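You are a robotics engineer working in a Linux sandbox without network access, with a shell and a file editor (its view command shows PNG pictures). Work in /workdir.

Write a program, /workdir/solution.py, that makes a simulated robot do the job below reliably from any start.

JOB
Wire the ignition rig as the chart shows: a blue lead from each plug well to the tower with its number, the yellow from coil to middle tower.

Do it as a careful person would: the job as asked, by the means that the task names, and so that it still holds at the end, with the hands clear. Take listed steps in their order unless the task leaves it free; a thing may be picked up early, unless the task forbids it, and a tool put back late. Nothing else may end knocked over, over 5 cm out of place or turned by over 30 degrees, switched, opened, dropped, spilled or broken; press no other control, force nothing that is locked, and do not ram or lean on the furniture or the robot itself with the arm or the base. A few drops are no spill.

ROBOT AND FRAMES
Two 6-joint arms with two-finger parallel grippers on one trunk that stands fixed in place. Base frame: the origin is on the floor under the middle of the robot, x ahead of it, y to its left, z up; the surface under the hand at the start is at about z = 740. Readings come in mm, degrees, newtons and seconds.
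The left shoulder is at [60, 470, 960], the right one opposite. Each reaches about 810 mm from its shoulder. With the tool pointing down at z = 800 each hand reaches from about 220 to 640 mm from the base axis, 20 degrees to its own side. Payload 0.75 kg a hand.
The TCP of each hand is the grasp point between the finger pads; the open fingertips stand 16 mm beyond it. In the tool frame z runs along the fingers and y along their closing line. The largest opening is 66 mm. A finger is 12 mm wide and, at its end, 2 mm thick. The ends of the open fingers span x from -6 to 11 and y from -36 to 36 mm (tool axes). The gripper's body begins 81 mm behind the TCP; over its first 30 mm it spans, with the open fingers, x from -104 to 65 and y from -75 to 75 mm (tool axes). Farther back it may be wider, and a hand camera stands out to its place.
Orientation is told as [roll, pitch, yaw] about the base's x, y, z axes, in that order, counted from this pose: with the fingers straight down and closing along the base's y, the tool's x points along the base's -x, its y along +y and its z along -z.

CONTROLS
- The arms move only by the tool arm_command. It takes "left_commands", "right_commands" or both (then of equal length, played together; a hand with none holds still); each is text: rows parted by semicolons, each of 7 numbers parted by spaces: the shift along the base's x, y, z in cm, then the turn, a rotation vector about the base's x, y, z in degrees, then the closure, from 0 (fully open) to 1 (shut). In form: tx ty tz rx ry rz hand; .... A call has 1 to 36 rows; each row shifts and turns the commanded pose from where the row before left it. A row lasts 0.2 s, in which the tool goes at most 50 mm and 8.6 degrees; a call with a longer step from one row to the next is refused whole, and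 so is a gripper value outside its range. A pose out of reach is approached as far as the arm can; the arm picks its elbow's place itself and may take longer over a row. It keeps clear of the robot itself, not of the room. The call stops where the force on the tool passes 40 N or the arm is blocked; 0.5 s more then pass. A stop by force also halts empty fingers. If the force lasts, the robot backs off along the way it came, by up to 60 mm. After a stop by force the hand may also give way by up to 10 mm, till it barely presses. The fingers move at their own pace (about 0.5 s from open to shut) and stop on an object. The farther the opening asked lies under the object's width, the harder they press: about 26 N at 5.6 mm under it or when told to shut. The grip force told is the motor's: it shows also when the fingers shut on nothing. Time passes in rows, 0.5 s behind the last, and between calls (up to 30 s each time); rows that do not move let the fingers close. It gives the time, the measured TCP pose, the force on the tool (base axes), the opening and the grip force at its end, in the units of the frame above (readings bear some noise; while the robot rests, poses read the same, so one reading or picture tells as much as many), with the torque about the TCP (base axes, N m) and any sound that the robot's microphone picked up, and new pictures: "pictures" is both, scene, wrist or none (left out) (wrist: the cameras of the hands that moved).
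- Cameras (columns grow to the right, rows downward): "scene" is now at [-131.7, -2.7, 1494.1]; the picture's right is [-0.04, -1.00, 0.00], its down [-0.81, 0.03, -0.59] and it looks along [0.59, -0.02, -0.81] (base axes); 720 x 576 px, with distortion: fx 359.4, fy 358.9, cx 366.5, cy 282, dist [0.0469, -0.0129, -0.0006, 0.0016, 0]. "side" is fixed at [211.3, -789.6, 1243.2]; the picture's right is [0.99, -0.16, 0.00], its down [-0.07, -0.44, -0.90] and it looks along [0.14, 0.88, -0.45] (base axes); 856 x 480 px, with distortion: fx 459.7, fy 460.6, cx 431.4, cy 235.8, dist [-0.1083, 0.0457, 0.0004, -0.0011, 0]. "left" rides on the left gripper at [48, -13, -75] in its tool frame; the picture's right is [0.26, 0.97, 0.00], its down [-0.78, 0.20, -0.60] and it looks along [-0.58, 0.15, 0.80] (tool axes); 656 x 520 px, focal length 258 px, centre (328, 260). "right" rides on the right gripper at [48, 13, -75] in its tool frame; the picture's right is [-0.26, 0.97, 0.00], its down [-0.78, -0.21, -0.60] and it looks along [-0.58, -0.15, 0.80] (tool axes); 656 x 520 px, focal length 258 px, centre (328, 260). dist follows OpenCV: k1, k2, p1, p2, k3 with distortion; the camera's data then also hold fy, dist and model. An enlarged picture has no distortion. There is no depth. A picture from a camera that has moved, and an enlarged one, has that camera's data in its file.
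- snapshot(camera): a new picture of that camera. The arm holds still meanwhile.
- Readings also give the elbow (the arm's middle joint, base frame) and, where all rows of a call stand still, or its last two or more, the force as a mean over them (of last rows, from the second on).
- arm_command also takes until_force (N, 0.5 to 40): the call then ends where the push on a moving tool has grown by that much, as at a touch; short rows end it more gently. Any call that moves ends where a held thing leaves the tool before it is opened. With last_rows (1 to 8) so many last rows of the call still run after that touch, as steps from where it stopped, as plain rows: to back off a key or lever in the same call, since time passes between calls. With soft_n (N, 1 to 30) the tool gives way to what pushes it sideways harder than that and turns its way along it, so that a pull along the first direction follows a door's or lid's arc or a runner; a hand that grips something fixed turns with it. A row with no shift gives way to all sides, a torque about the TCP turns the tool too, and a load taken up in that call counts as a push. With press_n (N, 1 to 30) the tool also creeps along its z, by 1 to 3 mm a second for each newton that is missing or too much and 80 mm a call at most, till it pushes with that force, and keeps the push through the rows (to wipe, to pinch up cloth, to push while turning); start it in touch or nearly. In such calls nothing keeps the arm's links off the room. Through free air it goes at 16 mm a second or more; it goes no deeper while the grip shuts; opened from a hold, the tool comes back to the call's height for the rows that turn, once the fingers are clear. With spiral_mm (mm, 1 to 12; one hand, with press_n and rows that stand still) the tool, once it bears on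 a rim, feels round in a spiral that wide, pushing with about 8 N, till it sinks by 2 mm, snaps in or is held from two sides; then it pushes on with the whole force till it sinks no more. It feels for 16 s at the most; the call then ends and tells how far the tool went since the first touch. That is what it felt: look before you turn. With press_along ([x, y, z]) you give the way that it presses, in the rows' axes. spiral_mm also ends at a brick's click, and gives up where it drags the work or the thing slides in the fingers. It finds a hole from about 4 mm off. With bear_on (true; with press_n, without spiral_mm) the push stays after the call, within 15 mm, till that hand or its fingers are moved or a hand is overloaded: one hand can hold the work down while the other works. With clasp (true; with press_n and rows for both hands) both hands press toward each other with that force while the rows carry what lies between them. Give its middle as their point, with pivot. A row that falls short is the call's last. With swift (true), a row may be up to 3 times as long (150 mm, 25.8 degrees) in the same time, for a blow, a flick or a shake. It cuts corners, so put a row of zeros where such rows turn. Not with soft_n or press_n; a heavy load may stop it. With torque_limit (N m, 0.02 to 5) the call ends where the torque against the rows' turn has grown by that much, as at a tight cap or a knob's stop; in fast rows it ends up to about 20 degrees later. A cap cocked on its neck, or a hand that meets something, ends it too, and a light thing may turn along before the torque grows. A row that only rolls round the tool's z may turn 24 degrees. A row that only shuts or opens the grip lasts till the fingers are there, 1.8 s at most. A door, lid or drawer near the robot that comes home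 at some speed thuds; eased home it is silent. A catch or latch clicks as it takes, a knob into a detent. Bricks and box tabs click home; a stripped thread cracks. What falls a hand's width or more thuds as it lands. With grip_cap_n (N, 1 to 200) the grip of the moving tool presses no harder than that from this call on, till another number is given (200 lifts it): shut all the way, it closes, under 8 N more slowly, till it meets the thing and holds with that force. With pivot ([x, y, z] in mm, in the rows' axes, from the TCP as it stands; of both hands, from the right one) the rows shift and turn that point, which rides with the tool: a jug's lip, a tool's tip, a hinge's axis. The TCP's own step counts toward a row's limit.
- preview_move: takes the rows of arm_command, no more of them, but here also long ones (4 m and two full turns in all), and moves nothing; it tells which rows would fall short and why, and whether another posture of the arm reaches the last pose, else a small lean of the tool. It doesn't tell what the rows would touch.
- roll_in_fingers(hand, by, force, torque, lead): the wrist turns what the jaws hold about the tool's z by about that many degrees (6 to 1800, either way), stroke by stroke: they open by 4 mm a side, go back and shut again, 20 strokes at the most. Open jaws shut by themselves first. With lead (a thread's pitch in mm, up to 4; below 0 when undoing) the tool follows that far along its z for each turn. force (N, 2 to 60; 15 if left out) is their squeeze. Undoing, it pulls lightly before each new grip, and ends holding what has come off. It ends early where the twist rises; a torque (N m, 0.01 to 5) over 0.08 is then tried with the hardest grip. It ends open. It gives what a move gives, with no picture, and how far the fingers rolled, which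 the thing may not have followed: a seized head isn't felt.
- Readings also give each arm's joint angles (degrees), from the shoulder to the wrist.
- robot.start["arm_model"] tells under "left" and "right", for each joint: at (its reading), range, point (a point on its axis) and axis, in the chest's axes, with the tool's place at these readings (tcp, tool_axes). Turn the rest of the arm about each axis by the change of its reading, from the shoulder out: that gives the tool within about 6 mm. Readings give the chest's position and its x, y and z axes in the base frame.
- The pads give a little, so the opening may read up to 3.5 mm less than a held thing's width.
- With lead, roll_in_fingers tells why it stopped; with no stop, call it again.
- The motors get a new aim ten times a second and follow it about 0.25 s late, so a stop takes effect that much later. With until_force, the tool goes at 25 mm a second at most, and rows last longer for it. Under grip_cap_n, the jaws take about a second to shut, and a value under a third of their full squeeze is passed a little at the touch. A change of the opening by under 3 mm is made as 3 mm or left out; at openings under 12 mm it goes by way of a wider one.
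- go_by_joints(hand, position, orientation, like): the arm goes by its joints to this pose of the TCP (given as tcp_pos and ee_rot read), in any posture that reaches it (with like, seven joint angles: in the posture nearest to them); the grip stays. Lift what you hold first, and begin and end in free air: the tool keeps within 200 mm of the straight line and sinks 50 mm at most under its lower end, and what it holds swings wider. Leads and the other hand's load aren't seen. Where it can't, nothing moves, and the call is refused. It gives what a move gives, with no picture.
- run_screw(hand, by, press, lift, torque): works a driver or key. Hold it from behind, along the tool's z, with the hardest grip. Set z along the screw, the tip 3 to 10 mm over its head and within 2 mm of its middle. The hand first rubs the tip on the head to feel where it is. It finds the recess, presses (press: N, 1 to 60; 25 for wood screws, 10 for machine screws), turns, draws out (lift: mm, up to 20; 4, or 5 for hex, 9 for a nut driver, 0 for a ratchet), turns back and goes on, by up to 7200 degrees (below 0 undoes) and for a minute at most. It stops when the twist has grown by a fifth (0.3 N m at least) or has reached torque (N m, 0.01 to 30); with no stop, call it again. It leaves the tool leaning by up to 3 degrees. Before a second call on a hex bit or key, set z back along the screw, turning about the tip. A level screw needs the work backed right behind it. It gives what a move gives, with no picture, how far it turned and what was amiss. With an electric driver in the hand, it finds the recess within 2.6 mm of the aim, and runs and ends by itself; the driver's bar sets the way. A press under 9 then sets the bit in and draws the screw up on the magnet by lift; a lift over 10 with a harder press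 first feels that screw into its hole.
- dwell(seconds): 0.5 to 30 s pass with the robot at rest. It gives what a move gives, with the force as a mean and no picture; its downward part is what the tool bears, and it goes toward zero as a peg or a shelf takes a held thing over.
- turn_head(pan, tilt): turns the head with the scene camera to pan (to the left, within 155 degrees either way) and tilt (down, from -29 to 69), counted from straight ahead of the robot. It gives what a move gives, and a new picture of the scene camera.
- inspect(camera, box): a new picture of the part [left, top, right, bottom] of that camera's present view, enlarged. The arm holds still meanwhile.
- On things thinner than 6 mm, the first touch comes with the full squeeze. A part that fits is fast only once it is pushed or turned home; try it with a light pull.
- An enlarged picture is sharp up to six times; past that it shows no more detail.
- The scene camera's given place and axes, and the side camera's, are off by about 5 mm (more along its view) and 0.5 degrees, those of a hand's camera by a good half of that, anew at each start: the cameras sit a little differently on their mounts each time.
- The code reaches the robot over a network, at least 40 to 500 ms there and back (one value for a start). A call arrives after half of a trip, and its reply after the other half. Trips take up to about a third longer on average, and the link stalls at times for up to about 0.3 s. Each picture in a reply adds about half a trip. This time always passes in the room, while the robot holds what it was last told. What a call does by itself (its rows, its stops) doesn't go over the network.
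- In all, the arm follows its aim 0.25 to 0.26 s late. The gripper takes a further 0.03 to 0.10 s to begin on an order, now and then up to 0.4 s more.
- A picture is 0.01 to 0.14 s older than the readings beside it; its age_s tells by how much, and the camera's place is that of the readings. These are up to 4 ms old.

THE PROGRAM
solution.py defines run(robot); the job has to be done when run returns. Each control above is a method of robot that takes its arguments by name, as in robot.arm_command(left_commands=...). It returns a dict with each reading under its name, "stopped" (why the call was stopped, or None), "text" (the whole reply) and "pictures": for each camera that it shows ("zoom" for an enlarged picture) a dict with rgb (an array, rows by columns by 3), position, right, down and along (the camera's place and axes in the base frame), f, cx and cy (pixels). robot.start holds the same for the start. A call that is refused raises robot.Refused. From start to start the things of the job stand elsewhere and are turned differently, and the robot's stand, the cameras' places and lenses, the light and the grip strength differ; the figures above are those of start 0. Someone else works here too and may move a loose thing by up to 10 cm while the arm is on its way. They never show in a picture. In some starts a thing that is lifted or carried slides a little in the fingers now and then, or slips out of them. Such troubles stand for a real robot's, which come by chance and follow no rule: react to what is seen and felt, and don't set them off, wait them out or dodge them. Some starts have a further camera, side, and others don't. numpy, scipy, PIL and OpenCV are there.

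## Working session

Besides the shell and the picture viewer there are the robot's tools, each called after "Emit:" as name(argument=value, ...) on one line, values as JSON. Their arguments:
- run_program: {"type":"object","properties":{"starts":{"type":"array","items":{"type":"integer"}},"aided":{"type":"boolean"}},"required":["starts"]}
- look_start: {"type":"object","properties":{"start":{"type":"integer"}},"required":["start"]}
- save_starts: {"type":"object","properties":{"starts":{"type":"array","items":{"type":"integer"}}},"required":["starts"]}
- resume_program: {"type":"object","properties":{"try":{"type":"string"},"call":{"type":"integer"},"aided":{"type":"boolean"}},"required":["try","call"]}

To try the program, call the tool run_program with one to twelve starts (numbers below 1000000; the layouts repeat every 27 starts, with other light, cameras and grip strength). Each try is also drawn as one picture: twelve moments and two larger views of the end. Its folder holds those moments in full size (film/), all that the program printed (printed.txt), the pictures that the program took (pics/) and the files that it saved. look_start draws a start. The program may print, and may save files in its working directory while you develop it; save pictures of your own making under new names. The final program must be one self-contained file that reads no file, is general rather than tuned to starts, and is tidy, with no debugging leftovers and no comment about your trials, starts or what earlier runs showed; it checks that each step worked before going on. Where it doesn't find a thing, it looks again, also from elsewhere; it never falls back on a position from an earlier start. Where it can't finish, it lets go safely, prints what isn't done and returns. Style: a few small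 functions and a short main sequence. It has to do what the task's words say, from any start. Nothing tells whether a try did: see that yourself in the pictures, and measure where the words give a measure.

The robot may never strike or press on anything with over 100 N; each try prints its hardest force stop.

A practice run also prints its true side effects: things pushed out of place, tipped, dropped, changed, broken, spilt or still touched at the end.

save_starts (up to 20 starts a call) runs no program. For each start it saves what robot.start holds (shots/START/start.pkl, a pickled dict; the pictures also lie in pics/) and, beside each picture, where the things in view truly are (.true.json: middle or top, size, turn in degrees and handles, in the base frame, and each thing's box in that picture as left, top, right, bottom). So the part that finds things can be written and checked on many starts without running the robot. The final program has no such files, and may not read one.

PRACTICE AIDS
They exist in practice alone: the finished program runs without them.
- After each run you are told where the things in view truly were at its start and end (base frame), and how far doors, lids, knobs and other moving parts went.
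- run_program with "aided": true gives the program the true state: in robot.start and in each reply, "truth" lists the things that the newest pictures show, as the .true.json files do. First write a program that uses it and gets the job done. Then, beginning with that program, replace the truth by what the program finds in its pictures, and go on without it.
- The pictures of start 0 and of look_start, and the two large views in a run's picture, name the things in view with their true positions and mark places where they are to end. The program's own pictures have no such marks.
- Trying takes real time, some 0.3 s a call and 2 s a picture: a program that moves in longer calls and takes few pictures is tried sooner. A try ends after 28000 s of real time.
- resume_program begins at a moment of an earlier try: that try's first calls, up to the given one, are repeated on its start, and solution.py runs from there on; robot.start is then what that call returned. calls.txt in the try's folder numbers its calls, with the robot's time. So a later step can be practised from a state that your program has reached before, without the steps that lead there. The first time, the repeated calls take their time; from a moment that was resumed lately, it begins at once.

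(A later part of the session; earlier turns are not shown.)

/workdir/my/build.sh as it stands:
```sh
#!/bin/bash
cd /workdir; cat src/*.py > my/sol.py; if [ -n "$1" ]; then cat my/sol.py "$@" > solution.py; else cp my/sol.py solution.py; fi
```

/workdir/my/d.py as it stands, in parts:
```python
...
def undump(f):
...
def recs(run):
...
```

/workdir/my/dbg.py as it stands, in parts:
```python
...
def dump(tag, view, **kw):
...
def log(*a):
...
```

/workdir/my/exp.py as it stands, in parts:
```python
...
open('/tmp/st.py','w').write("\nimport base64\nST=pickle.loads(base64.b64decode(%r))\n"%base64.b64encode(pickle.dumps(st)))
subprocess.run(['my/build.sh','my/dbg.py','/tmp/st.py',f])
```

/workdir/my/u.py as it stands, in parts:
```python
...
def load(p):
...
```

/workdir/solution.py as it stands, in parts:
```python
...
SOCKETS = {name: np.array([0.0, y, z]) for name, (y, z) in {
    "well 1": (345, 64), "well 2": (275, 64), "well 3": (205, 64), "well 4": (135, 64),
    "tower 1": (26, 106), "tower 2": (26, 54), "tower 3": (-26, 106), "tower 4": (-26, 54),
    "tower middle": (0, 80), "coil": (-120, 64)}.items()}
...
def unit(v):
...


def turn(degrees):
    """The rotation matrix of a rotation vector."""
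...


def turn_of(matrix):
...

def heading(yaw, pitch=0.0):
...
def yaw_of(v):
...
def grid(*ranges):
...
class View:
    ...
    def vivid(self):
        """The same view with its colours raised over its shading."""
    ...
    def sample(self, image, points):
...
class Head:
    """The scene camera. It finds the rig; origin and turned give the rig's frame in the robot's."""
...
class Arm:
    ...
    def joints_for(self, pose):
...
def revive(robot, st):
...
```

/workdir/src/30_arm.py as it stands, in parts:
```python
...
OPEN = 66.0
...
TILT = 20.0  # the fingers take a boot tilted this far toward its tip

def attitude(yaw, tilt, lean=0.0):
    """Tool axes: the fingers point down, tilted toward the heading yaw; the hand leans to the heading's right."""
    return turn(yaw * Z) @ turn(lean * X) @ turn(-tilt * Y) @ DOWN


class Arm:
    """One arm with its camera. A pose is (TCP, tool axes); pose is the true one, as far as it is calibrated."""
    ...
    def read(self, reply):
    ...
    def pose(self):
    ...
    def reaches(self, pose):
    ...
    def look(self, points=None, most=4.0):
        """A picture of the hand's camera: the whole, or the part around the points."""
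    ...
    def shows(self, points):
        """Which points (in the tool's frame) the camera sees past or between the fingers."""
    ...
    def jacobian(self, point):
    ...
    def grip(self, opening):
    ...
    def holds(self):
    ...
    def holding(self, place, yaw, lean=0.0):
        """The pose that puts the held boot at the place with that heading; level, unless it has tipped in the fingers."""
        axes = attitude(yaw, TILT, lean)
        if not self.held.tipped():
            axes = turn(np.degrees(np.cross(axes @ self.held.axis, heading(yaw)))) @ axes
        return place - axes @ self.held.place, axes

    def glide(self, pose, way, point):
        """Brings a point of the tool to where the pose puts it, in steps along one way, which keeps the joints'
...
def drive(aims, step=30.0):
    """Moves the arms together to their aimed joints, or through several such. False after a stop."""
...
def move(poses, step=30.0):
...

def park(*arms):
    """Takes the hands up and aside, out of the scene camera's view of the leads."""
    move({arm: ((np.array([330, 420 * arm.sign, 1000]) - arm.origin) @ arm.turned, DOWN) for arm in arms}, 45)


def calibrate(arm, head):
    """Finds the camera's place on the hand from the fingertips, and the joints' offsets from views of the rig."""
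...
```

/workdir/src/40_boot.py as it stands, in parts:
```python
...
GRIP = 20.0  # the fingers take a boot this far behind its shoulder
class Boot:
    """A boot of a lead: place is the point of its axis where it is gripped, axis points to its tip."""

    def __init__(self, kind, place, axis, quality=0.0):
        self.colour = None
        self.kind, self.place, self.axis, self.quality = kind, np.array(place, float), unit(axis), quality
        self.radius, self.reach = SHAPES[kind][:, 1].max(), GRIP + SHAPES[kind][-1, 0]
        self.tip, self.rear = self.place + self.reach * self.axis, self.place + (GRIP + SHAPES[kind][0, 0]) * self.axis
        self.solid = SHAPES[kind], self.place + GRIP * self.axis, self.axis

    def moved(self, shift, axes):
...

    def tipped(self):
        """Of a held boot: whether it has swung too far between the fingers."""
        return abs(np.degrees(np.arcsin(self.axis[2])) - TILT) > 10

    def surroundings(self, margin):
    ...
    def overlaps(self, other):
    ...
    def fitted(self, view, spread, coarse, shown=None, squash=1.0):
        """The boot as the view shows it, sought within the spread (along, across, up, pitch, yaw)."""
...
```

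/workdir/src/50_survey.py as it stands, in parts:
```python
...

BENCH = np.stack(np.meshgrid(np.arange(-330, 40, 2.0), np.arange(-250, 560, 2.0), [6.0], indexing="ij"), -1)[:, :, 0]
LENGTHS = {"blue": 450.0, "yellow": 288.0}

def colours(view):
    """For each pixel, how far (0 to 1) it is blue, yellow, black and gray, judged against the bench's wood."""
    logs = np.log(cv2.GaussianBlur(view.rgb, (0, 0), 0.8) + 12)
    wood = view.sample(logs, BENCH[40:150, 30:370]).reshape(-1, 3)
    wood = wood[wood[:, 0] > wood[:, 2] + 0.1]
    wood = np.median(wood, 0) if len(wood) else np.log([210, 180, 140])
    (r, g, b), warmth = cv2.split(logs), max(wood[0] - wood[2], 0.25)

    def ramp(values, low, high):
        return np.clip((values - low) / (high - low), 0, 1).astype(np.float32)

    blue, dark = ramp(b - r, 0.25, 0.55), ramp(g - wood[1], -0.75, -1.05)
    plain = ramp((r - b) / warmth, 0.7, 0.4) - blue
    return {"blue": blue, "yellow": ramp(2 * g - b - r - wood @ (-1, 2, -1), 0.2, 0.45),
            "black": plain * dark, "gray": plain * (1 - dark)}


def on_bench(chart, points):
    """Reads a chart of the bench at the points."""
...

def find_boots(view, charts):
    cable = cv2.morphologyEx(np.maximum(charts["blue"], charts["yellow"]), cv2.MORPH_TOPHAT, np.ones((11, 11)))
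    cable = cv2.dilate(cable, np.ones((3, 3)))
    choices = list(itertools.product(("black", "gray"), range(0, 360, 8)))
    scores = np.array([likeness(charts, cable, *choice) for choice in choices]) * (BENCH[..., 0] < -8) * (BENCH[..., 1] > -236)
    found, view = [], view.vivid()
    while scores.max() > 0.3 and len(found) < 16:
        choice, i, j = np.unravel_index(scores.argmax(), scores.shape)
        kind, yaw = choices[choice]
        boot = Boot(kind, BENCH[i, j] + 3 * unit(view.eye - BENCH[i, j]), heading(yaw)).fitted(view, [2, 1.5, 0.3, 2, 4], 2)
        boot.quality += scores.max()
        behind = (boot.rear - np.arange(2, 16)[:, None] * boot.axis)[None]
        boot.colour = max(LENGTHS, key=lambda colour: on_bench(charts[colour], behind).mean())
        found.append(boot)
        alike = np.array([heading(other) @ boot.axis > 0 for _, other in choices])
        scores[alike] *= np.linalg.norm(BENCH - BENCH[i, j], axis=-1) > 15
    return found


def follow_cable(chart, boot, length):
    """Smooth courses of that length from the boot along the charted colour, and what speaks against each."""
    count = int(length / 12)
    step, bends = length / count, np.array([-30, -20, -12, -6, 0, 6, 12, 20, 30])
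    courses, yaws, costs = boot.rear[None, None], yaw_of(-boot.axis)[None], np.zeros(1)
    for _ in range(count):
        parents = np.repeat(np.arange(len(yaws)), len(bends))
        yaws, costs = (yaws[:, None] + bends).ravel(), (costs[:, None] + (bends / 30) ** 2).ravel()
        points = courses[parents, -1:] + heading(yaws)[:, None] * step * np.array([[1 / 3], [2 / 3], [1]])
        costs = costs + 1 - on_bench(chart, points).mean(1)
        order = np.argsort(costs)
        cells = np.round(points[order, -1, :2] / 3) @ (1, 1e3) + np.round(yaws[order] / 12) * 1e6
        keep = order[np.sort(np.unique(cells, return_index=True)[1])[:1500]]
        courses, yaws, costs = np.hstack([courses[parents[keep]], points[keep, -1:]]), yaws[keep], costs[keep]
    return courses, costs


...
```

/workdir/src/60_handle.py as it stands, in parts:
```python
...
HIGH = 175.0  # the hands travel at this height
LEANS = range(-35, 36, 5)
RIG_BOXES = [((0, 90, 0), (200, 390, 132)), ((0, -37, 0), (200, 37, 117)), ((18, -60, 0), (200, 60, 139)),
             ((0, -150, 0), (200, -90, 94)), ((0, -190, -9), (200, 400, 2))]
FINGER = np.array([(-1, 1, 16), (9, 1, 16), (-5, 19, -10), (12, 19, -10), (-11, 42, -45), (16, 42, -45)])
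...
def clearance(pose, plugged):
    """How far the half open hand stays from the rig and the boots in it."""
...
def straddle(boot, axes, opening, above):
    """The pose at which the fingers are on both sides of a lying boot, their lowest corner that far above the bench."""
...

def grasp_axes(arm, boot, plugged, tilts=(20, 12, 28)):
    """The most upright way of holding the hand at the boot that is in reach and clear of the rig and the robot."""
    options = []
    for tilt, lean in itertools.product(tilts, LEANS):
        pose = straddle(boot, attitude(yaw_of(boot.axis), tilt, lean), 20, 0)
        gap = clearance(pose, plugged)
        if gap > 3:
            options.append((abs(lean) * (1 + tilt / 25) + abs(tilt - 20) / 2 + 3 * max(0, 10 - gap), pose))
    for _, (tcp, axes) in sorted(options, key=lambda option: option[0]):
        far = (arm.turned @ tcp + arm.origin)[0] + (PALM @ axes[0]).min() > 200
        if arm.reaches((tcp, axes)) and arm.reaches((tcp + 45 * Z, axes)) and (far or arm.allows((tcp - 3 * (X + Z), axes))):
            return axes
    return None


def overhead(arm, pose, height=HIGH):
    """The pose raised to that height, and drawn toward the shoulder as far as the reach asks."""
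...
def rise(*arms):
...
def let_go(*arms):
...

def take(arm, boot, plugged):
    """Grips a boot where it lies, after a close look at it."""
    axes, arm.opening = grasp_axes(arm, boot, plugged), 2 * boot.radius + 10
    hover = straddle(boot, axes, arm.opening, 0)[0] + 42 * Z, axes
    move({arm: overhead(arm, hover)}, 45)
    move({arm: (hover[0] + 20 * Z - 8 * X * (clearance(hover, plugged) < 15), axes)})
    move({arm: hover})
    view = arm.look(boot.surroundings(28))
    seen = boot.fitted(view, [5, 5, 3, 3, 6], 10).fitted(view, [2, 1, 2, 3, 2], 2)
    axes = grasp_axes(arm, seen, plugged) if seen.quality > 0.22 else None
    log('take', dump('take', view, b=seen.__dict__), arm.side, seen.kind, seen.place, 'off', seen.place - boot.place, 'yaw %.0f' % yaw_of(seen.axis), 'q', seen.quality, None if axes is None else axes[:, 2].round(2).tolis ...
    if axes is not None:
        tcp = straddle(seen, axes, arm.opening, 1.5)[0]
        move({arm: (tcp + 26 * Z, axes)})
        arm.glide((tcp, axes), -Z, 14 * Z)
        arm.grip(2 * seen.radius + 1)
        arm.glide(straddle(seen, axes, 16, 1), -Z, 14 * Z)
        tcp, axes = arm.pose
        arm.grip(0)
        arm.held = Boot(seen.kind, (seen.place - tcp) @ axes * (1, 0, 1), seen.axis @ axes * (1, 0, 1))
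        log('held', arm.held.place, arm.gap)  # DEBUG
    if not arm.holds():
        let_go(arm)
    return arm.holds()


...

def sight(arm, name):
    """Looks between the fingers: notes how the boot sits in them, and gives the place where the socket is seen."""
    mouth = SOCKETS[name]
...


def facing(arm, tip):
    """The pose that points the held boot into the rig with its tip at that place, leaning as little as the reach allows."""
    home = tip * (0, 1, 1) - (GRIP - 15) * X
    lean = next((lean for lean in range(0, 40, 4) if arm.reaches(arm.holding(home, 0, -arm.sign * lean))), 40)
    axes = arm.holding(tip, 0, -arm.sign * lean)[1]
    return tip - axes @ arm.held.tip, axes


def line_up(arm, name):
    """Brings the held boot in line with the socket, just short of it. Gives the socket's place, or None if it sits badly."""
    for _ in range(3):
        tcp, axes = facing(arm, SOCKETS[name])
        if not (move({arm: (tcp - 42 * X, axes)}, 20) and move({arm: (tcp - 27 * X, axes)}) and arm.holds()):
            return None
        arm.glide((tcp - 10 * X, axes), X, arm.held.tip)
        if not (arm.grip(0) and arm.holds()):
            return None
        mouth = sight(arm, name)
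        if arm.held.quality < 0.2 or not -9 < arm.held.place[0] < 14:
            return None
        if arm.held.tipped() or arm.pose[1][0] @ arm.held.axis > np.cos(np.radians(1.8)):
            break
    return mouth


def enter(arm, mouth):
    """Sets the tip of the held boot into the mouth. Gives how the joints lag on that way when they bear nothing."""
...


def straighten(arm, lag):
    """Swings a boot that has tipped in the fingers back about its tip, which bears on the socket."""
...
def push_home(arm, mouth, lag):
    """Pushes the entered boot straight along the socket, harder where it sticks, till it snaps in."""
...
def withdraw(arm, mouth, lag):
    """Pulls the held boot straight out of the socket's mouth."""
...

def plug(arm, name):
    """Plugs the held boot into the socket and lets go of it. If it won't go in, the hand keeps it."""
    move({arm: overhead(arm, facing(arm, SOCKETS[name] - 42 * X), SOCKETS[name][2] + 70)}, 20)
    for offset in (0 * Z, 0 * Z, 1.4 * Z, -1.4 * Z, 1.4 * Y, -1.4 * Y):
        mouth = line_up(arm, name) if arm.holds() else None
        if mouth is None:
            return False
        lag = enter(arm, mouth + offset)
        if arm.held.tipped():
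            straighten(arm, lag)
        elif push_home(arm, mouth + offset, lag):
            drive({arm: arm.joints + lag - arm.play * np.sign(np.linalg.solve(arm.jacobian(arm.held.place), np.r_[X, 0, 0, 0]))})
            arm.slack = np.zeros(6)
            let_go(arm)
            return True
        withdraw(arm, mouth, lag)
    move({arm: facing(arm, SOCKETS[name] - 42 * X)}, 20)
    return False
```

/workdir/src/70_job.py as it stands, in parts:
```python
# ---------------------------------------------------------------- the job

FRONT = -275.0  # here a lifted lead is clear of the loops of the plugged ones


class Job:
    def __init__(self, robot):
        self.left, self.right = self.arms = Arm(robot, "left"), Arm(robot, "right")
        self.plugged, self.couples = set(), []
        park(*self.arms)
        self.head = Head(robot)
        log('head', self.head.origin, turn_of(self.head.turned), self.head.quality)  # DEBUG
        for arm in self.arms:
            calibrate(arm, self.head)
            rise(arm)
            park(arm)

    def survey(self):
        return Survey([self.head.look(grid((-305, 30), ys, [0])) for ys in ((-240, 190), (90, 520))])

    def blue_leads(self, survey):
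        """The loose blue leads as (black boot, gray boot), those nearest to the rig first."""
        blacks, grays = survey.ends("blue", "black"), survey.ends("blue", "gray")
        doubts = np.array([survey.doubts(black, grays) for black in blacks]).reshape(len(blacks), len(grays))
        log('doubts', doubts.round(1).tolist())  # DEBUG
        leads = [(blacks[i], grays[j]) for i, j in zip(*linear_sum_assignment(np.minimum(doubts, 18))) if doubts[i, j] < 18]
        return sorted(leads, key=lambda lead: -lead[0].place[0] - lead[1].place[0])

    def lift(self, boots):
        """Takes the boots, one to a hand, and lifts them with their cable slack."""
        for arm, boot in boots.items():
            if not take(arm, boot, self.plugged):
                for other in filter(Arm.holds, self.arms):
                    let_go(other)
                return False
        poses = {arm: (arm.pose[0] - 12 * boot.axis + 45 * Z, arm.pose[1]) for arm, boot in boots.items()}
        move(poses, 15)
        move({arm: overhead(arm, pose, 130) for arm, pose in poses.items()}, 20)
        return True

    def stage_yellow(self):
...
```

View /workdir/my/a.png

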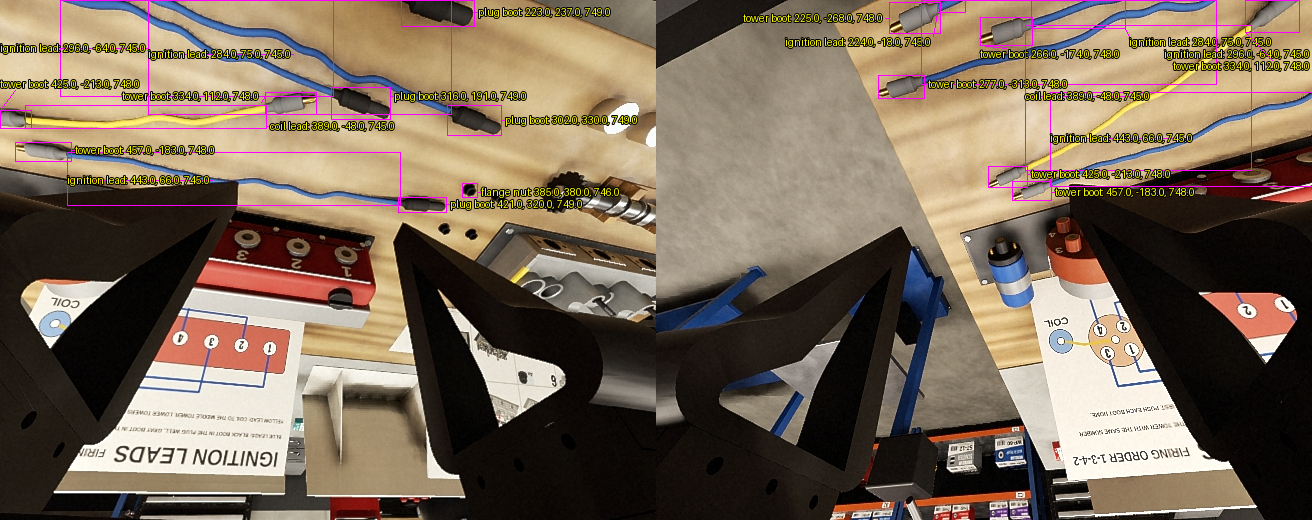

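```bash
cd /workdir && cp -r src /tmp/src_ctx3 && python3 - <<'E'
def sub(f,*pairs):
    s=open(f).read()
    for a,b in zip(pairs[::2],pairs[1::2]):
        assert s.count(a)==1,(f,a,s.count(a))
        s=s.replace(a,b)
    open(f,'w').write(s)
open('my/ed.py','w').write('''def sub(f,*pairs):
    f='/workdir/src/'+f if '/' not in f else f
    s=open(f).read()
    for a,b in zip(pairs[::2],pairs[1::2]):
        assert s.count(a)==1,(f,a,s.count(a))
        s=s.replace(a,b)
    open(f,'w').write(s)
def cut(f,a,b,new):
    f='/workdir/src/'+f
    s=open(f).read();i=s.index(a);j=s.index(b,i) if b else len(s)
    open(f,'w').write(s[:i]+new+s[j:])
''')
import sys;sys.path.insert(0,'my')
from ed import *
sub('30_arm.py','''def attitude(yaw''','''class Failed(Exception):
    """A step has not worked."""


def attitude(yaw''',
'''        """The pose that puts the held boot at the place with that heading; level, unless it has tipped in the fingers."""
        axes = attitude(yaw, TILT, lean)
        if not self.held.tipped():
            axes = turn(np.degrees(np.cross(axes @ self.held.axis, heading(yaw)))) @ axes
        return place - axes @ self.held.place, axes''',
'''        """The pose that puts the held boot at the place, level and with that heading."""
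        axes = attitude(yaw, self.held.tilt(), lean)
        axes = turn(np.degrees(np.cross(axes @ self.held.axis, heading(yaw)))) @ axes
        return place - axes @ self.held.place, axes''',
'''def park(*arms):''','''def travel(poses, step=30.0):
    """A move through free air, which has to arrive with all that the hands hold."""
    loaded = [arm for arm in poses if arm.held]
    if not move(poses, step):
        raise Failed("a hand was stopped on its way")
    if not all(map(Arm.holds, loaded)):
        raise Failed("a boot has slipped out of the fingers")


def park(*arms):''')
sub('40_boot.py','''    def tipped(self):
        """Of a held boot: whether it has swung too far between the fingers."""
        return abs(np.degrees(np.arcsin(self.axis[2])) - TILT) > 10
''','''    def tilt(self):
        return np.degrees(np.arcsin(self.axis[2]))

    def tipped(self):
        """Of a held boot: whether it has swung too far between the fingers."""
        return abs(self.tilt() - TILT) > 10
''','''quality=0.0):
        self.colour = None
''','''quality=0.0, colour=None):
        self.colour = colour
''')
sub('50_survey.py','np.arange(-330, 40, 2.0), np.arange(-250, 560, 2.0)','np.arange(-330, 70, 2.0), np.arange(-310, 560, 2.0)',
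'''def colours(view):
    """For each pixel, how far (0 to 1) it is blue, yellow, black and gray, judged against the bench's wood."""
    logs = np.log(cv2.GaussianBlur(view.rgb, (0, 0), 0.8) + 12)
    wood = view.sample(logs, BENCH[40:150, 30:370]).reshape(-1, 3)
''','''def colours(view, shown):
    """For each place of the bench, how far (0 to 1) it looks blue, yellow, black and gray, judged against the wood."""
    logs = view.sample(np.log(cv2.GaussianBlur(view.rgb, (0, 0), 0.8) + 12), BENCH)
    shown = shown & (view.sample(np.ones_like(view.rgb[..., 0]), BENCH) > 0.99)
    wood = logs[shown & (BENCH[..., 0] < -20)]
''',
'''        return np.clip((values - low) / (high - low), 0, 1).astype(np.float32)''','''        return np.float32(np.clip((values - low) / (high - low), 0, 1) * shown)''',
'''def find_boots(view, charts):''','''def apparent(point, eye):
    """Where on the bench a point above it seems to lie."""
    return eye + (point - eye) * (eye[2] - BENCH[0, 0, 2]) / (eye[2] - point[2])


def find_boots(view, charts, plugged):''',
'''    found, view = [], view.vivid()
''','''    for name in plugged:
        scores *= np.linalg.norm(BENCH - apparent(seated(name).place, view.eye), axis=-1) > 20
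    found, view = [], view.vivid()
''')
cut('50_survey.py','def follow_cable',None,'''def follow_cable(chart, boot, eye):
    """Smooth courses of a cable's length from the boot along the charted colour, and what speaks against each."""
    count = int(LENGTHS[boot.colour] / 12)
    step, bends = (LENGTHS[boot.colour] - boot.rear[2] ** 2 / 450) / count, np.array([-30, -20, -12, -6, 0, 6, 12, 20, 30])
    courses, yaws, costs = boot.rear[None, None], yaw_of(-boot.axis)[None], np.zeros(1)
    for aloft in np.interp(np.arange(count) * step, [30, 200], [1, 0]):
        parents = np.repeat(np.arange(len(yaws)), len(bends))
        yaws, costs = (yaws[:, None] + bends).ravel(), (costs[:, None] + (bends / 30) ** 2).ravel()
        points = courses[parents, -1:] + heading(yaws)[:, None] * step * np.array([[1 / 3], [2 / 3], [1]])
        costs = costs + 1 - on_bench(chart, points + aloft * (apparent(boot.rear, eye) - boot.rear)).mean(1)
        order = np.argsort(costs)
        cells = np.round(points[order, -1, :2] / 3) @ (1, 1e3) + np.round(yaws[order] / 12) * 1e6
        keep = order[np.sort(np.unique(cells, return_index=True)[1])[:1500]]
        courses, yaws, costs = np.hstack([courses[parents[keep]], points[keep, -1:]]), yaws[keep], costs[keep]
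    return courses, costs


class Survey:
    """What lies on the bench, as the views show it."""

    def __init__(self, eye, plugged):
        self.eye, self.plugged, self.charts, self.boots = eye, plugged, {}, []

    def add(self, view, shown):
        charts = colours(view, shown)
        self.charts = {name: np.maximum(chart, self.charts.get(name, 0)) for name, chart in charts.items()}
        found, self.boots = self.boots + find_boots(view, charts, self.plugged), []
        for boot in sorted(found, key=lambda boot: -boot.quality):
            if boot.quality > 0.62 and not any(boot.overlaps(other) for other in self.boots):
                self.boots.append(boot)
        self.__dict__.setdefault('views', []).append((view, shown))  # DEBUG

    def ends(self, colour, kind):
        return [boot for boot in self.boots if (boot.colour, boot.kind) == (colour, kind)]

    def lacks(self, colour):
        """Whether fewer loose boots of the leads of that colour have been found than there must be."""
        loose = [seated(name).kind for name in SOCKETS if name not in self.plugged and seated(name).colour == colour]
        return any(len(self.ends(colour, kind)) < loose.count(kind) for kind in loose)

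    def courses(self, boot):
        return follow_cable(np.maximum(self.charts[boot.colour], 0.5 * np.max(list(self.charts.values()), 0)), boot, self.eye)

    def link(self, boot, others):
        """For each of the other boots: what speaks against its being on this one's cable, and that cable's course."""
        courses, costs = self.courses(boot)
        ways = unit(courses[:, -1] - courses[:, -2])
        doubts = [costs + np.linalg.norm((courses[:, -1] - other.rear)[:, :2], axis=1) / 5 + 4 * (1 - ways @ other.axis)
                  for other in others]
        return [(doubt.min(), courses[doubt.argmin()]) for doubt in doubts]

    def far_end(self, boot):
        """The boot that must lie at the other end of this one's cable."""
        courses, costs = self.courses(boot)
        course = courses[costs.argmin()] * (1, 1, 0) + 8 * Z
        way = unit(course[-1] - course[-4])
        kind = "black" if (boot.colour, boot.kind) == ("blue", "gray") else "gray"
        return Boot(kind, course[-1] + np.linalg.norm(boot.place - boot.rear) * way, way, colour=boot.colour)

    def roomiest(self, places, yaw, merits):
        """Of the places, the one that best adds free bench for a boot and the fingers to its merit."""
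        free = 2 * cv2.distanceTransform(np.uint8(sum(self.charts.values()) < 0.6), cv2.DIST_L2, 5)
        spots = places[:, None] + np.array([-22, -7, 7, 20, 33])[:, None] * heading(yaw)
        return places[np.argmax(np.minimum((on_bench(free, spots) - [-4, 6, 6, 0, -4]).min(1), 16) + merits)]

    def spot(self, x, y, yaw):
        """A free place for a boot near (x, y), with its heading."""
        shifts = grid(range(-36, 37, 2), range(-4, 5, 4), [0])
        return self.roomiest(shifts + (x, y, 0), yaw, -0.05 * np.linalg.norm(shifts, axis=1)), yaw


''')
s=open('src/40_boot.py').read().rstrip()
open('src/40_boot.py','w').write(s+'''


def seated(name):
    """The boot that belongs in a socket, pushed home."""
    colour = "yellow" if name in ("coil", "tower middle") else "blue"
    return Boot("black" if "well" in name else "gray", SOCKETS[name] - GRIP * X, X, colour=colour)


''')
sub('60_handle.py','''LEANS = range(-35, 36, 5)
''','''HANG = 380.0  # held at this height, the yellow lead hangs free
TILTS, ANY_TILTS, LEANS = (20, 12, 28), (20, 12, 28, 0, 40, -12, -24), range(-35, 36, 5)
''','''((0, -150, 0), (200, -90, 94)),''','''((0, -132, 0), (200, -108, 76)), ((20, -150, 0), (200, -90, 94)),''',
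'tilts=(20, 12, 28)','tilts=TILTS',
'''    lean = next((lean for lean in range(0, 40, 4) if arm.reaches(arm.holding(home, 0, -arm.sign * lean))), 40)
    axes = arm.holding(tip, 0, -arm.sign * lean)[1]
''','''    lean = -arm.sign * next((lean for lean in range(0, 40, 4) if arm.reaches(arm.holding(home, 0, -arm.sign * lean))), 40)
    axes = attitude(0, TILT, lean) if arm.held.tipped() else arm.holding(tip, 0, lean)[1]
''')
cut('60_handle.py','def take(','def sight(','''def take(arm, boot, plugged, tilts=TILTS):
    """Grips a boot where it lies, after a close look at it."""
    axes, arm.opening = grasp_axes(arm, boot, plugged, tilts), 2 * boot.radius + 10
    if axes is None:
        raise Failed("a boot lies out of reach")
    hover = straddle(boot, axes, arm.opening, 0)[0] + 42 * Z, axes
    travel({arm: overhead(arm, hover)}, 45)
    travel({arm: (hover[0] + 20 * Z - 8 * X * (clearance(hover, plugged) < 15), axes)})
    travel({arm: hover})
    view = arm.look(boot.surroundings(30))
    seen = boot.fitted(view.vivid(), [6, 6, 3, 3, 7], 10).fitted(view.vivid(), [2, 1, 2, 3, 2], 2)
    axes = grasp_axes(arm, seen, plugged, tilts) if seen.quality > 0.22 else None
    log('take', dump('take', view, b=seen.__dict__, b0=boot.__dict__), arm.side, seen.kind, seen.place, 'off', seen.place - boot.place, 'yaw %.0f pitch %.0f' % (yaw_of(seen.axis), seen.tilt()), 'q', seen.quality, None if axes is None else axes[:, 2].round(2).tolist())  # DEBUG
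    if axes is None:
        raise Failed("a boot doesn't lie where it seemed to")
    tcp = straddle(seen, axes, arm.opening, 1.5)[0]
    travel({arm: (tcp + 26 * Z, axes)})
    arm.glide((tcp, axes), -Z, 14 * Z)
    arm.grip(2 * seen.radius + 1)
    arm.glide(straddle(seen, axes, 16, 1), -Z, 14 * Z)
    tcp, axes = arm.pose
    arm.grip(0)
    log('held', (seen.place - tcp) @ axes, arm.gap)  # DEBUG
    if not 7 < arm.gap < 2 * seen.radius - 2:
        raise Failed("the fingers have missed a boot")
    arm.held = Boot(seen.kind, (seen.place - tcp) @ axes * (1, 0, 1), seen.axis @ axes * (1, 0, 1))


def lift(arms, height=130.0):
    """Lifts the boots that the hands have taken, with their cable slack."""
    poses = {arm: (arm.pose[0] - 12 * arm.pose[1] @ arm.held.axis + 45 * Z, arm.pose[1]) for arm in arms}
    travel(poses, 15)
    travel({arm: overhead(arm, pose, height) for arm, pose in poses.items()}, 20)


def trail(arm, place, yaw):
    """Lifts the held boot till its lead hangs free, and lowers it toward the place so that the lead lies down behind it."""
    boot = arm.held.moved(*arm.pose)
    travel({arm: overhead(arm, arm.holding(np.minimum(boot.place, (-90, 999, 999)), yaw_of(boot.axis)), HANG)}, 25)
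    for back, height in ((200, HANG), (200, 310), (130, 255), (60, 180), (20, 130)):
        peek(arm, 'trail')  # DEBUG
        travel({arm: overhead(arm, arm.holding(place - back * heading(yaw), yaw), height)}, 20)
    peek(arm, 'trail')  # DEBUG


def lay(places, plugged):
    """Lays the held boots down on the bench, each at its (place, yaw), and lets go."""
    poses = {}
    for arm, (place, yaw) in places.items():
        boot = Boot(arm.held.kind, np.r_[place[:2], arm.held.radius + 4], heading(yaw))
        axes = grasp_axes(arm, boot, plugged, [arm.held.tilt()])
        poses[arm] = arm.holding(boot.place + 15 * Z, yaw) if axes is None else (boot.place - axes @ arm.held.place, axes)
    ways = [{arm: overhead(arm, pose, 130) for arm, pose in poses.items()}]
    ways += [{arm: (tcp + height * Z, axes) for arm, (tcp, axes) in poses.items()} for height in (25, 8, 0)]
    for way in ways:
        if not move(way, 20):
            break
    let_go(*poses)


''')
cut('60_handle.py','def line_up(','def enter(','''def line_up(arm, name):
    """Brings the held boot in line with the socket, just short of it. Gives the socket's place."""
    for _ in range(3):
        tcp, axes = facing(arm, SOCKETS[name])
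        travel({arm: (tcp - 42 * X, axes)}, 20)
        travel({arm: (tcp - 27 * X, axes)})
        arm.glide((tcp - 10 * X, axes), X, arm.held.tip)
        arm.grip(0)
        mouth = sight(arm, name)
        if not arm.holds() or arm.held.quality < 0.2 or not -9 < arm.held.place[0] < 14:
            raise Failed("a boot sits badly in the fingers")
        if arm.held.tipped() or arm.pose[1][0] @ arm.held.axis > np.cos(np.radians(1.8)):
            break
    return mouth


''')
cut('60_handle.py','def plug(',None,'''def plug(arm, name):
    """Plugs the held boot into the socket and lets go of it."""
    travel({arm: overhead(arm, facing(arm, SOCKETS[name] - 42 * X), SOCKETS[name][2] + 70)}, 20)
    for offset in (0 * Z, 0 * Z, 1.4 * Z, -1.4 * Z, 1.4 * Y, -1.4 * Y):
        mouth = line_up(arm, name)
        lag = enter(arm, mouth + offset)
        if arm.held.tipped():
            straighten(arm, lag)
        elif push_home(arm, mouth + offset, lag):
            drive({arm: arm.joints + lag - arm.play * np.sign(np.linalg.solve(arm.jacobian(arm.held.place), np.r_[X, 0, 0, 0]))})
            arm.slack = np.zeros(6)
            let_go(arm)
            return
        withdraw(arm, mouth, lag)
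    travel({arm: facing(arm, SOCKETS[name] - 42 * X)}, 20)
    raise Failed(f"a boot won't go into {name}")


''')
open('src/70_job.py','w').write('''# ---------------------------------------------------------------- the job

FRONT = -275.0  # here a lifted lead is clear of the loops of the plugged ones
SPAN = 336.0  # from one boot of the yellow lead to the other


class Job:
    """Each step gives True once its part is done, and is tried again till then."""

    def __init__(self, robot):
        self.robot, self.plugged = robot, set()
        self.left, self.right = self.arms = Arm(robot, "left"), Arm(robot, "right")
        self.couples = []  # where the boots of each blue lead have been seen
        self.rests = {}  # where each hand lays its boot down if a step fails

    def persist(self, step, *details, times=8):
        self.rests = {}
        for _ in range(times):
            try:
                if step(*details):
                    return True
            except (Failed, self.robot.Refused) as trouble:
                print(f"Trying again: {trouble}.")
                log('TROUBLE', trouble)  # DEBUG
                self.clear_hands()
        return False

    def clear_hands(self):
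        for arm in self.arms:
            if not arm.holds():
                let_go(arm)
        if any(arm.holds() for arm in self.arms):
            lay({arm: self.rests[arm] for arm in self.arms if arm.holds()}, self.plugged)

    def find_rig(self):
        park(*self.arms)
        self.head = Head(self.robot)
        log('head', self.head.origin, turn_of(self.head.turned), self.head.quality)  # DEBUG
        for arm in self.arms:
            calibrate(arm, self.head)
            rise(arm)
            park(arm)
        return True

    def survey(self, colour):
        """Looks over the bench, and also from above if a boot of that colour's leads is missing."""
        head = self.head
        survey = Survey(head.view.eye, self.plugged)
        hidden = apparent((np.array([170, 0, 833]) - head.origin) @ head.turned, head.view.eye)
        for ys in ((-270, 190), (90, 520)):
            survey.add(head.look(grid((-305, 50), ys, [0])), (BENCH - hidden) @ head.turned[0] > 0)
        for arm, y in ((self.right, -110), (self.left, 340)):
            if survey.lacks(colour):
                arm.opening = OPEN
                travel({arm: overhead(arm, (np.array([-160, y, 0]), attitude(0, -12)), 270)}, 45)
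                tcp, axes = arm.pose
                shown = arm.shows((BENCH.reshape(-1, 3) + 12 * X - tcp) @ axes).reshape(BENCH.shape[:2])
                survey.add(arm.look(), shown & (BENCH[..., 0] < -90) & (np.abs(BENCH[..., 1] - y) < 260))
                park(arm)
        log('survey', dump('survey', [v for v, _ in survey.views], shown=[np.packbits(s) for _, s in survey.views], plugged=set(self.plugged), boots=[b.__dict__ for b in survey.boots]), len(survey.views), ' '.join('%s%s(%d,%d)%d' % (b.colour[0], b.kind[0], *b.place[:2], yaw_of(b.axis)) for b in survey.boots))  # DEBUG
        return survey

    def can_take(self, arm, boot, tilts=TILTS):
        return grasp_axes(arm, boot, self.plugged, tilts) is not None

    def connect(self, arm, name):
        plug(arm, name)
        self.plugged.add(name)

    def blue_leads(self, survey, begun=()):
        """The blue leads that are loose or begun, as (black boot, gray boot), those nearest to the rig first."""
        blacks, grays = survey.ends("blue", "black"), [*begun, *survey.ends("blue", "gray")]
        doubts = np.zeros((len(blacks), len(grays)))
        for i, black in enumerate(blacks):
            for j, (doubt, _) in enumerate(survey.link(black, grays)):
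                doubts[i, j] = doubt - 4 * any(np.abs(seen - (black.place, grays[j].place)).max() < 15 for seen in self.couples)
        log('doubts', doubts.round(1).tolist())  # DEBUG
        leads = [(blacks[i], grays[j]) for i, j in zip(*linear_sum_assignment(np.minimum(doubts, 18))) if doubts[i, j] < 18]
        self.couples += [np.array([black.place, gray.place]) for black, gray in leads]
        if survey.lacks("blue") or len(leads) < sum(f"well {number}" not in self.plugged for number in range(1, 5)):
            paired = [boot for lead in leads for boot in lead]
            leads += [(survey.far_end(gray), gray) for gray in grays if gray not in paired]
            leads += [(black, survey.far_end(black)) for black in blacks if black not in paired]
        return sorted(leads, key=lambda lead: -lead[0].place[0] - lead[1].place[0])

    def ready_yellow(self):
        """Lays the yellow lead so that the lower leads can be taken, and won't cover its right boot once they are in."""
        survey = self.survey("yellow")
        boots = sorted(survey.ends("yellow", "gray"), key=lambda boot: boot.place[1])
        lower = np.vstack([X] + [survey.link(black, [gray])[0][1] for black, gray in self.blue_leads(survey)[:2]])
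        covers = on_bench(survey.charts["yellow"], lower[None]).max() > 0.7
        log('covers', covers)  # DEBUG
        if boots and not covers and boots[0].place[1] < -135 and boots[0].place[0] < -38 and self.can_take(self.right, boots[0]):
            return True
        for arm, boot in sorted(itertools.product(self.arms[::-1], boots), key=lambda choice: choice[0].sign * choice[1].axis[1] < 0):
            if self.can_take(arm, boot, ANY_TILTS):
                places = grid(range(-246, -49, 2), range(-190, -149, 5), [0])
                apart = np.abs(places[:, :1] - lower[lower[:, 1] < 230, 0]).min(1)
                place = survey.roomiest(places, -90, 0.4 * np.minimum(apart, 55) - 0.02 * np.linalg.norm(places - (-110, -165, 0), axis=1))
                self.rests = {arm: (place + SPAN * Y * (arm is self.left), 90 * arm.sign)}
                log('lane', place)  # DEBUG
                take(arm, boot, self.plugged, ANY_TILTS)
                lift([arm])
                trail(arm, *self.rests[arm])
                lay(self.rests, self.plugged)
                break
        return False

    def wire_yellow(self):
        arm, survey = self.right, self.survey("yellow")
        boots = sorted(survey.ends("yellow", "gray"), key=lambda boot: boot.place[1])
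        if "tower middle" in self.plugged:
            boot = boots[0] if boots else survey.far_end(seated("tower middle"))
            self.rests = {arm: (np.array([-205, -215, 0]), -105)}
            take(arm, boot, self.plugged)
            lift([arm], 100)
            self.connect(arm, "coil")
        elif boots:
            self.rests = {arm: survey.spot(-170, -190, -90)}
            take(arm, boots[0], self.plugged)
            travel({arm: arm.holding(np.array([min(boots[0].place[0], -70), -215, 60]), -90)}, 15)
            trail(arm, np.array([-77, 0, 0]), 52)
            self.connect(arm, "tower middle")
        return "coil" in self.plugged

    def wire_blue(self, number):
        tower, well, survey = f"tower {number}", f"well {number}", self.survey("blue")
        begun = [seated(tower)] if tower in self.plugged else []
        leads = [lead for lead in self.blue_leads(survey, begun) if not begun or lead[1] in begun]
        leads.sort(key=lambda lead: all(np.linalg.norm(boot.place - place) > 30 for boot in lead for place, _ in self.rests.values()))
        for black, gray in leads:
            lane = np.clip((black.place[0] + gray.place[0]) / 2, -215, -190 if self.plugged else -85)
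            self.rests = {self.left: survey.spot(lane, 395, 90), self.right: survey.spot(lane, -85, -90)}
            if begun:
                take(self.left, black, self.plugged)
                lift([self.left])
            elif self.can_take(self.left, black) and self.can_take(self.right, gray):
                self.carry(black, gray, SOCKETS[tower])
                self.connect(self.right, tower)
            elif self.tug(survey, self.right, gray, black) or self.tug(survey, self.left, black, gray):
                return False
            else:
                continue
            self.connect(self.left, well)
            return True
        return False

    def carry(self, black, gray, tower):
        """Takes a blue lead with both hands and brings it before the rig, over the leads that are in."""
        take(self.left, black, self.plugged)
        take(self.right, gray, self.plugged)
        lift(self.arms)
        if self.plugged:
            middle = (black.place[1] + gray.place[1]) / 2
            travel({arm: arm.holding(np.array([FRONT, middle + 230 * arm.sign, HIGH]), 90 * arm.sign) for arm in self.arms}, 20)
        travel({self.right: self.right.holding(np.array([-90, tower[1] - 20, HIGH]), 0),
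                self.left: self.left.holding(np.array([-90, tower[1] + 340, HIGH]), 25)}, 20)

    def tug(self, survey, arm, boot, other):
        """Pulls a blue lead by one boot, to bring the other away from the rig or the bench's edge."""
        if not self.can_take(arm, boot, ANY_TILTS):
            return False
        self.rests = {arm: survey.spot(-215 if other.place[0] > -140 else -85, 125 + 315 * arm.sign, 90 * arm.sign)}
        log('tug', arm.side, self.rests[arm])  # DEBUG
        take(arm, boot, self.plugged, ANY_TILTS)
        lift([arm])
        lay(self.rests, self.plugged)
        return True


def run(robot):
    job = Job(robot)
    if job.persist(job.find_rig, times=3):
        job.persist(job.ready_yellow, times=4)
        for step in ((job.wire_blue, 2), (job.wire_blue, 4), (job.wire_yellow,), (job.wire_blue, 1), (job.wire_blue, 3)):
            if not job.persist(*step):
                break
    job.survey("blue")  # DEBUG
    dump('rig', [job.head.look(grid((-60, 20), ys, (30, 120))) for ys in ((-150, 60), (100, 380))], plugged=job.plugged)  # DEBUG
    missing = [name for name in SOCKETS if name not in job.plugged]
    print("Not plugged: " + ", ".join(missing) if missing else "All five leads are plugged in.")


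''')
open('my/dbg.py','a').write('''def peek(A, tag):
    if 'truth' not in A.robot.start: return
    r = A.robot.snapshot(camera='scene')
    T = r['truth']
    E = [(np.array(e) - A.origin) @ A.turned for l in T if 'coil lead' in l['name'] for e in l.get('corners', [])]
    log('peek', tag, A.pose[0], 'ends', *E)
''')
E
my/build.sh my/dbg.py; python3 -c "
import json;print([t for t in json.load(open('/workdir/shots/0/pics/000_scene.true.json')) if 'coil lead' in t['name']])"; python3 -m py_compile solution.py
```

```text
Traceback (most recent call last):
  File "<string>", line 2, in <module>
    import json;print([t for t in json.load(open('/workdir/shots/0/pics/000_scene.true.json')) if 'coil lead' in t['name']])
                                                                                                                 ~^^^^^^^^
TypeError: string indices must be integers, not 'str'
```

```bash
cd /workdir && python3 -c "
import json;d=json.load(open('/workdir/shots/0/pics/000_scene.true.json'));print(str(d)[:200]);print([t for v in d.values() if isinstance(v,list) for t in v if 'coil lead' in str(t)])"
cat > my/t17.py <<'E'
import sys,os;sys.path.insert(0,'/workdir/my');os.chdir('/tmp')
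from d import *
exec(open('/workdir/solution.py').read())
log=print
r=recs('/workdir/runs/018_start3')[-1]
L,R=revive(None,r['st'])
R.held=Boot('gray',[3,0,8],heading(180,20));L.held=R.held
for A,p,yaw in [(R,(-90,-215),-90),(R,(-60,35),-90),(R,(-240,35),-90),(R,(-200,-158),52),(R,(-90,-20),-90),(L,(-60,-30),90),(L,(-200,-30),90),(L,(-90,300),110)]:
  for z in (380,310):
    pose=overhead(A,A.holding(np.r_[p,0],yaw),z);print(A.side,p,yaw,pose[0],A.reaches(pose),A.joints_for(pose))
for A,y in ((R,-110),(L,340)):
    pose=overhead(A, (np.array([-160, y, 0]), attitude(0, -12)), 270);print(pose[0],A.reaches(pose),A.joints_for(pose))
d=undump('/workdir/runs/018_start11/029_survey.pkl')
S=Survey(d['v'].eye,{'tower middle','tower 2','tower 4','well 2','well 4'})
import time;t=time.time()
for v in d['views']: S.add(v,BENCH[...,0]>-275)
print(time.time()-t,[(b.colour,b.kind,b.place) for b in S.boots],S.lacks('blue'),S.lacks('yellow'))
b=S.far_end(seated('tower middle'));print(b.place,yaw_of(b.axis))
d=undump('/workdir/runs/018_start0/040_survey.pkl')
S=Survey(d['v'].eye,set(SOCKETS)-{'coil'})
for v in d['views']: S.add(v,BENCH[...,0]>-275)
b=S.far_end(seated('tower middle'));print(b.place,yaw_of(b.axis),[(b.colour,b.kind,b.place) for b in S.boots])
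for n in range(1,5): print([round(x[0],1) for x in S.link(seated(f'tower {n}'),[seated(f'well {m}') for m in range(1,5)])])
E
python3 my/t17.py
```

```text
{'time_s': 0.0, 'things': [{'name': 'ignition lead', 'centre': [224.0, -18.0, 745.0], 'corners': [[223.0, 204.0, 749.0], [223.0, 204.0, 749.0], [225.0, -240.0, 748.0], [225.0, -240.0, 748.0]], 'top_z'
[{'name': 'coil lead', 'centre': [389.0, -48.0, 745.0], 'corners': [[345.0, 87.0, 748.0], [345.0, 87.0, 748.0], [421.0, -186.0, 748.0], [421.0, -186.0, 748.0]], 'top_z': 748.0, 'box': [324, 277, 429, 309]}]
right (-90, -215) -90 [ -90.  -215.1  380. ] True [ 30.7   8.5  70.6 -20.2 110.1 114.6]
right (-90, -215) -90 [ -90.  -215.1  310. ] True [ 30.7   7.4  85.4 -19.1  96.9 119. ]
right (-60, 35) -90 [-60.   34.9 380. ] False [ 51.1  46.3  13.9 -15.6 130.7 131.6]
right (-60, 35) -90 [-111.6  -18.1  310. ] True [ 51.5  34.   44.7 -15.7 116.1 135.9]
right (-240, 35) -90 [-271.5  -27.9  380. ] True [ 67.9  13.6  63.5 -10.6 120.9 153.5]
right (-240, 35) -90 [-240.    34.9  310. ] True [ 67.3  27.9  55.1 -10.4 115.  153.9]
right (-200, -158) 52 [-199.9 -157.9  380. ] True [ 35.8 -22.9 104.    3.9  79.5 -17.2]
right (-200, -158) 52 [-199.9 -157.9  310. ] True [ 35.8 -23.4 117.8   4.3  66.3 -18.7]
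right (-90, -20) -90 [-141.4  -69.2  380. ] True [ 50.3  21.8  51.2 -16.8 121.4 133. ]
right (-90, -20) -90 [-100.7  -30.3  310. ] True [ 49.6  33.2  46.  -16.1 115.1 134.1]
left (-60, -30) 90 [-60.  -29.9 380. ] False [ 62.3  46.5  24.  -11.9 112.7 126.3]
left (-60, -30) 90 [-60.  -29.9 310. ] False [ 62.4  50.7  24.  -11.9 109.5 130.4]
left (-200, -30) 90 [-200.   -29.9  380. ] False [ 71.4  45.3  24.  -10.1 117.8 142.1]
left (-200, -30) 90 [-200.   -29.9  310. ] False [ 71.7  50.   24.   -9.8 114.5 146.8]
left (-90, 300) 110 [-164.8  364.9  380. ] True [ 46.   13.3  63.8 -12.  120.6 152.3]
left (-90, 300) 110 [-90.  300.1 310. ] True [ 45.2  36.5  40.2 -12.4 120.9 151.3]
[-160. -110.  270.] True [37.4  7.4 91.6  5.4 90.3 35.9]
[-160.  340.  270.] True [39.9 10.2 87.9  5.1 91.2 39.5]
3.5651206970214844 [('blue', 'gray', array([-208.8, -153.9,    8.4])), ('blue', 'gray', array([-223.5,  -54.5,    8.6])), ('blue', 'black', array([-242.6,  435.2,    8.6])), ('blue', 'black', array([-198.6,  335.9,    8.6]))] False True
[-283.8 -156.2    8. ] -141.99999999999997
[-210.7  230.9    8. ] 140.00000000000003 [('yellow', 'gray', array([-211.5,  232.6,    8.6]))]
[np.float64(8.7), np.float64(6.6), np.float64(16.2), np.float64(23.9)]
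[np.float64(9.5), np.float64(7.9), np.float64(19.8), np.float64(25.1)]
[np.float64(8.0), np.float64(11.2), np.float64(10.2), np.float64(18.8)]
[np.float64(9.9), np.float64(7.3), np.float64(16.9), np.float64(22.8)]
```

```bash
cd /workdir && python3 - <<'E'
import sys;sys.path.insert(0,'my')
from ed import *
cut('60_handle.py','def trail(','def lay(','''def draw_out(arm):
    """Pulls the yellow lead out from under the others and up till it hangs free, then lowers it toward the middle tower
    so that its free end comes to lie at the bench's right edge."""
    x = min(arm.pose[0][0], -70)
    for place, yaw in [((x, -215, 70), -90), ((x - 20, -225, HANG), -90), ((-130, -130, HANG), -20), ((-110, -70, HANG), 45),
                       ((-110, -70, 300), 45), ((-85, -30, 220), 35)]:
        travel({arm: overhead(arm, arm.holding(np.array(place), yaw), place[2])}, 20)
        peek(arm, 'trail')  # DEBUG


''')
cut('70_job.py','    def ready_yellow','def run(','''    def tug(self, arm, boot, rest):
        """Pulls a lead by one boot, which is laid down at the rest."""
        log('tug', arm.side, rest)  # DEBUG
        self.rests = {arm: rest}
        take(arm, boot, self.plugged, ANY_TILTS)
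        lift([arm])
        lay(self.rests, self.plugged)

    def fetch(self, survey, lead, tilts):
        """Lifts a lead by both its boots (left, right). If one is too near the rig or the bench's edge, the lead is
        pulled away from there by the other instead. False if neither can be taken."""
        boots = dict(zip(self.arms, lead))
        if all(self.can_take(arm, boot, tilts) for arm, boot in boots.items()):
            for arm, boot in boots.items():
                take(arm, boot, self.plugged, tilts)
            lift(self.arms)
            return True
        for arm, other in sorted(zip(self.arms, lead[::-1]), key=lambda choice: not self.can_take(choice[0], boots[choice[0]], tilts)):
            if self.can_take(arm, boots[arm], ANY_TILTS):
                self.tug(arm, boots[arm], survey.spot(-205 if other.place[0] > -140 else -85, 120 + 310 * arm.sign, 90 * arm.sign))
                return True
        return False

    def ready_yellow(self):
        """Lays the yellow lead so that the lower leads can be taken, and won't cover its right boot once they are in."""
        survey = self.survey("yellow")
        boots = survey.ends("yellow", "gray")[:2]
        if not boots:
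            raise Failed("the yellow lead is not to be seen")
        right, left = sorted(boots if len(boots) > 1 else [*boots, survey.far_end(*boots)], key=lambda boot: boot.place[1])
        lower = np.vstack([X] + [survey.link(black, [gray])[0][1] for black, gray in self.blue_leads(survey)[:2]])
        log('covers', on_bench(survey.charts["yellow"], lower[None]).max())  # DEBUG
        if on_bench(survey.charts["yellow"], lower[None]).max() > 0.7 or not self.can_take(self.right, right, ANY_TILTS):
            places = grid(range(-246, -49, 2), range(-190, -149, 5), [0])
            apart = np.abs(places[:, :1] - lower[lower[:, 1] < 230, 0]).min(1)
            place = survey.roomiest(places, -90, 0.4 * np.minimum(apart, 55) - 0.02 * np.linalg.norm(places - (-110, -165, 0), axis=1))
            self.rests = {self.left: (place + SPAN * Y, 90), self.right: (place, -90)}
            log('lane', place)  # DEBUG
            self.fetch(survey, (left, right), ANY_TILTS)
            self.put_down()
        elif right.place[1] > -130 or right.place[0] > -38 or not self.can_take(self.right, right):
            self.tug(self.right, right, survey.spot(np.clip(right.place[0], -215, -78), -165, -90))
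        else:
            return True
        return False

    def wire_yellow(self):
        arm, survey = self.right, self.survey("yellow")
        boots = sorted(survey.ends("yellow", "gray"), key=lambda boot: boot.place[1])
        if "tower middle" in self.plugged:
            self.rests = {arm: (np.array([-205, -215, 0]), -105)}
            take(arm, boots[0] if boots else survey.far_end(seated("tower middle")), self.plugged)
            lift([arm], 100)
            self.connect(arm, "coil")
        elif boots:
            self.rests = {arm: survey.spot(-170, -190, -90)}
            take(arm, boots[0], self.plugged)
            draw_out(arm)
            self.connect(arm, "tower middle")
        return "coil" in self.plugged

    def wire_blue(self, number):
        tower, well, survey = f"tower {number}", f"well {number}", self.survey("blue")
        begun = [seated(tower)] if tower in self.plugged else []
        leads = [lead for lead in self.blue_leads(survey, begun) if not begun or lead[1] in begun]
        leads.sort(key=lambda lead: all(np.linalg.norm(boot.place - place) > 30 for boot in lead for place, _ in self.rests.values()))
        for black, gray in leads:
            lane = np.clip((black.place[0] + gray.place[0]) / 2, -215, -190 if self.plugged else -85)
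            self.rests = {self.left: survey.spot(lane, 395, 90), self.right: survey.spot(lane, -85, -90)}
            if begun:
                take(self.left, black, self.plugged)
                lift([self.left])
            elif self.fetch(survey, (black, gray), TILTS):
                break
        if self.right.holds():
            self.carry(SOCKETS[tower])
            self.connect(self.right, tower)
        if self.left.holds():
            self.connect(self.left, well)
        return well in self.plugged

    def carry(self, tower):
        """Brings the blue lead in the hands before the rig, around and over the leads that are in."""
        if self.plugged:
            middle = np.mean([arm.pose[0][1] for arm in self.arms])
            travel({arm: arm.holding(np.array([FRONT, middle + 230 * arm.sign, HIGH]), 90 * arm.sign) for arm in self.arms}, 20)
        travel({self.right: self.right.holding(np.array([-90, tower[1] - 20, HIGH]), 0),
                self.left: self.left.holding(np.array([-90, tower[1] + 340, HIGH]), 25)}, 20)


''')
sub('70_job.py','''        if any(arm.holds() for arm in self.arms):
            lay(''','''        self.put_down()

    def put_down(self):
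        if any(arm.holds() for arm in self.arms):
            lay(''','SPAN = 336.0  # from one boot of the yellow lead to the other','SPAN = 328.0  # from one boot of the slack yellow lead to the other')
sub('my/dbg.py',"T = r['truth']","T = r['truth']; T = T['things'] if isinstance(T, dict) else T")
E
my/build.sh my/dbg.py; python3 -m py_compile solution.py
cat > my/l.sh <<'E'
#!/bin/bash
for r in "$@"; do echo "== $r"; grep -v '^   \.\|^  pu\|^view\|^offsets\|^mount' $r/log.txt | sed 's/  */ /g'; done
E
chmod +x my/l.sh
```

```text
(no output)
```

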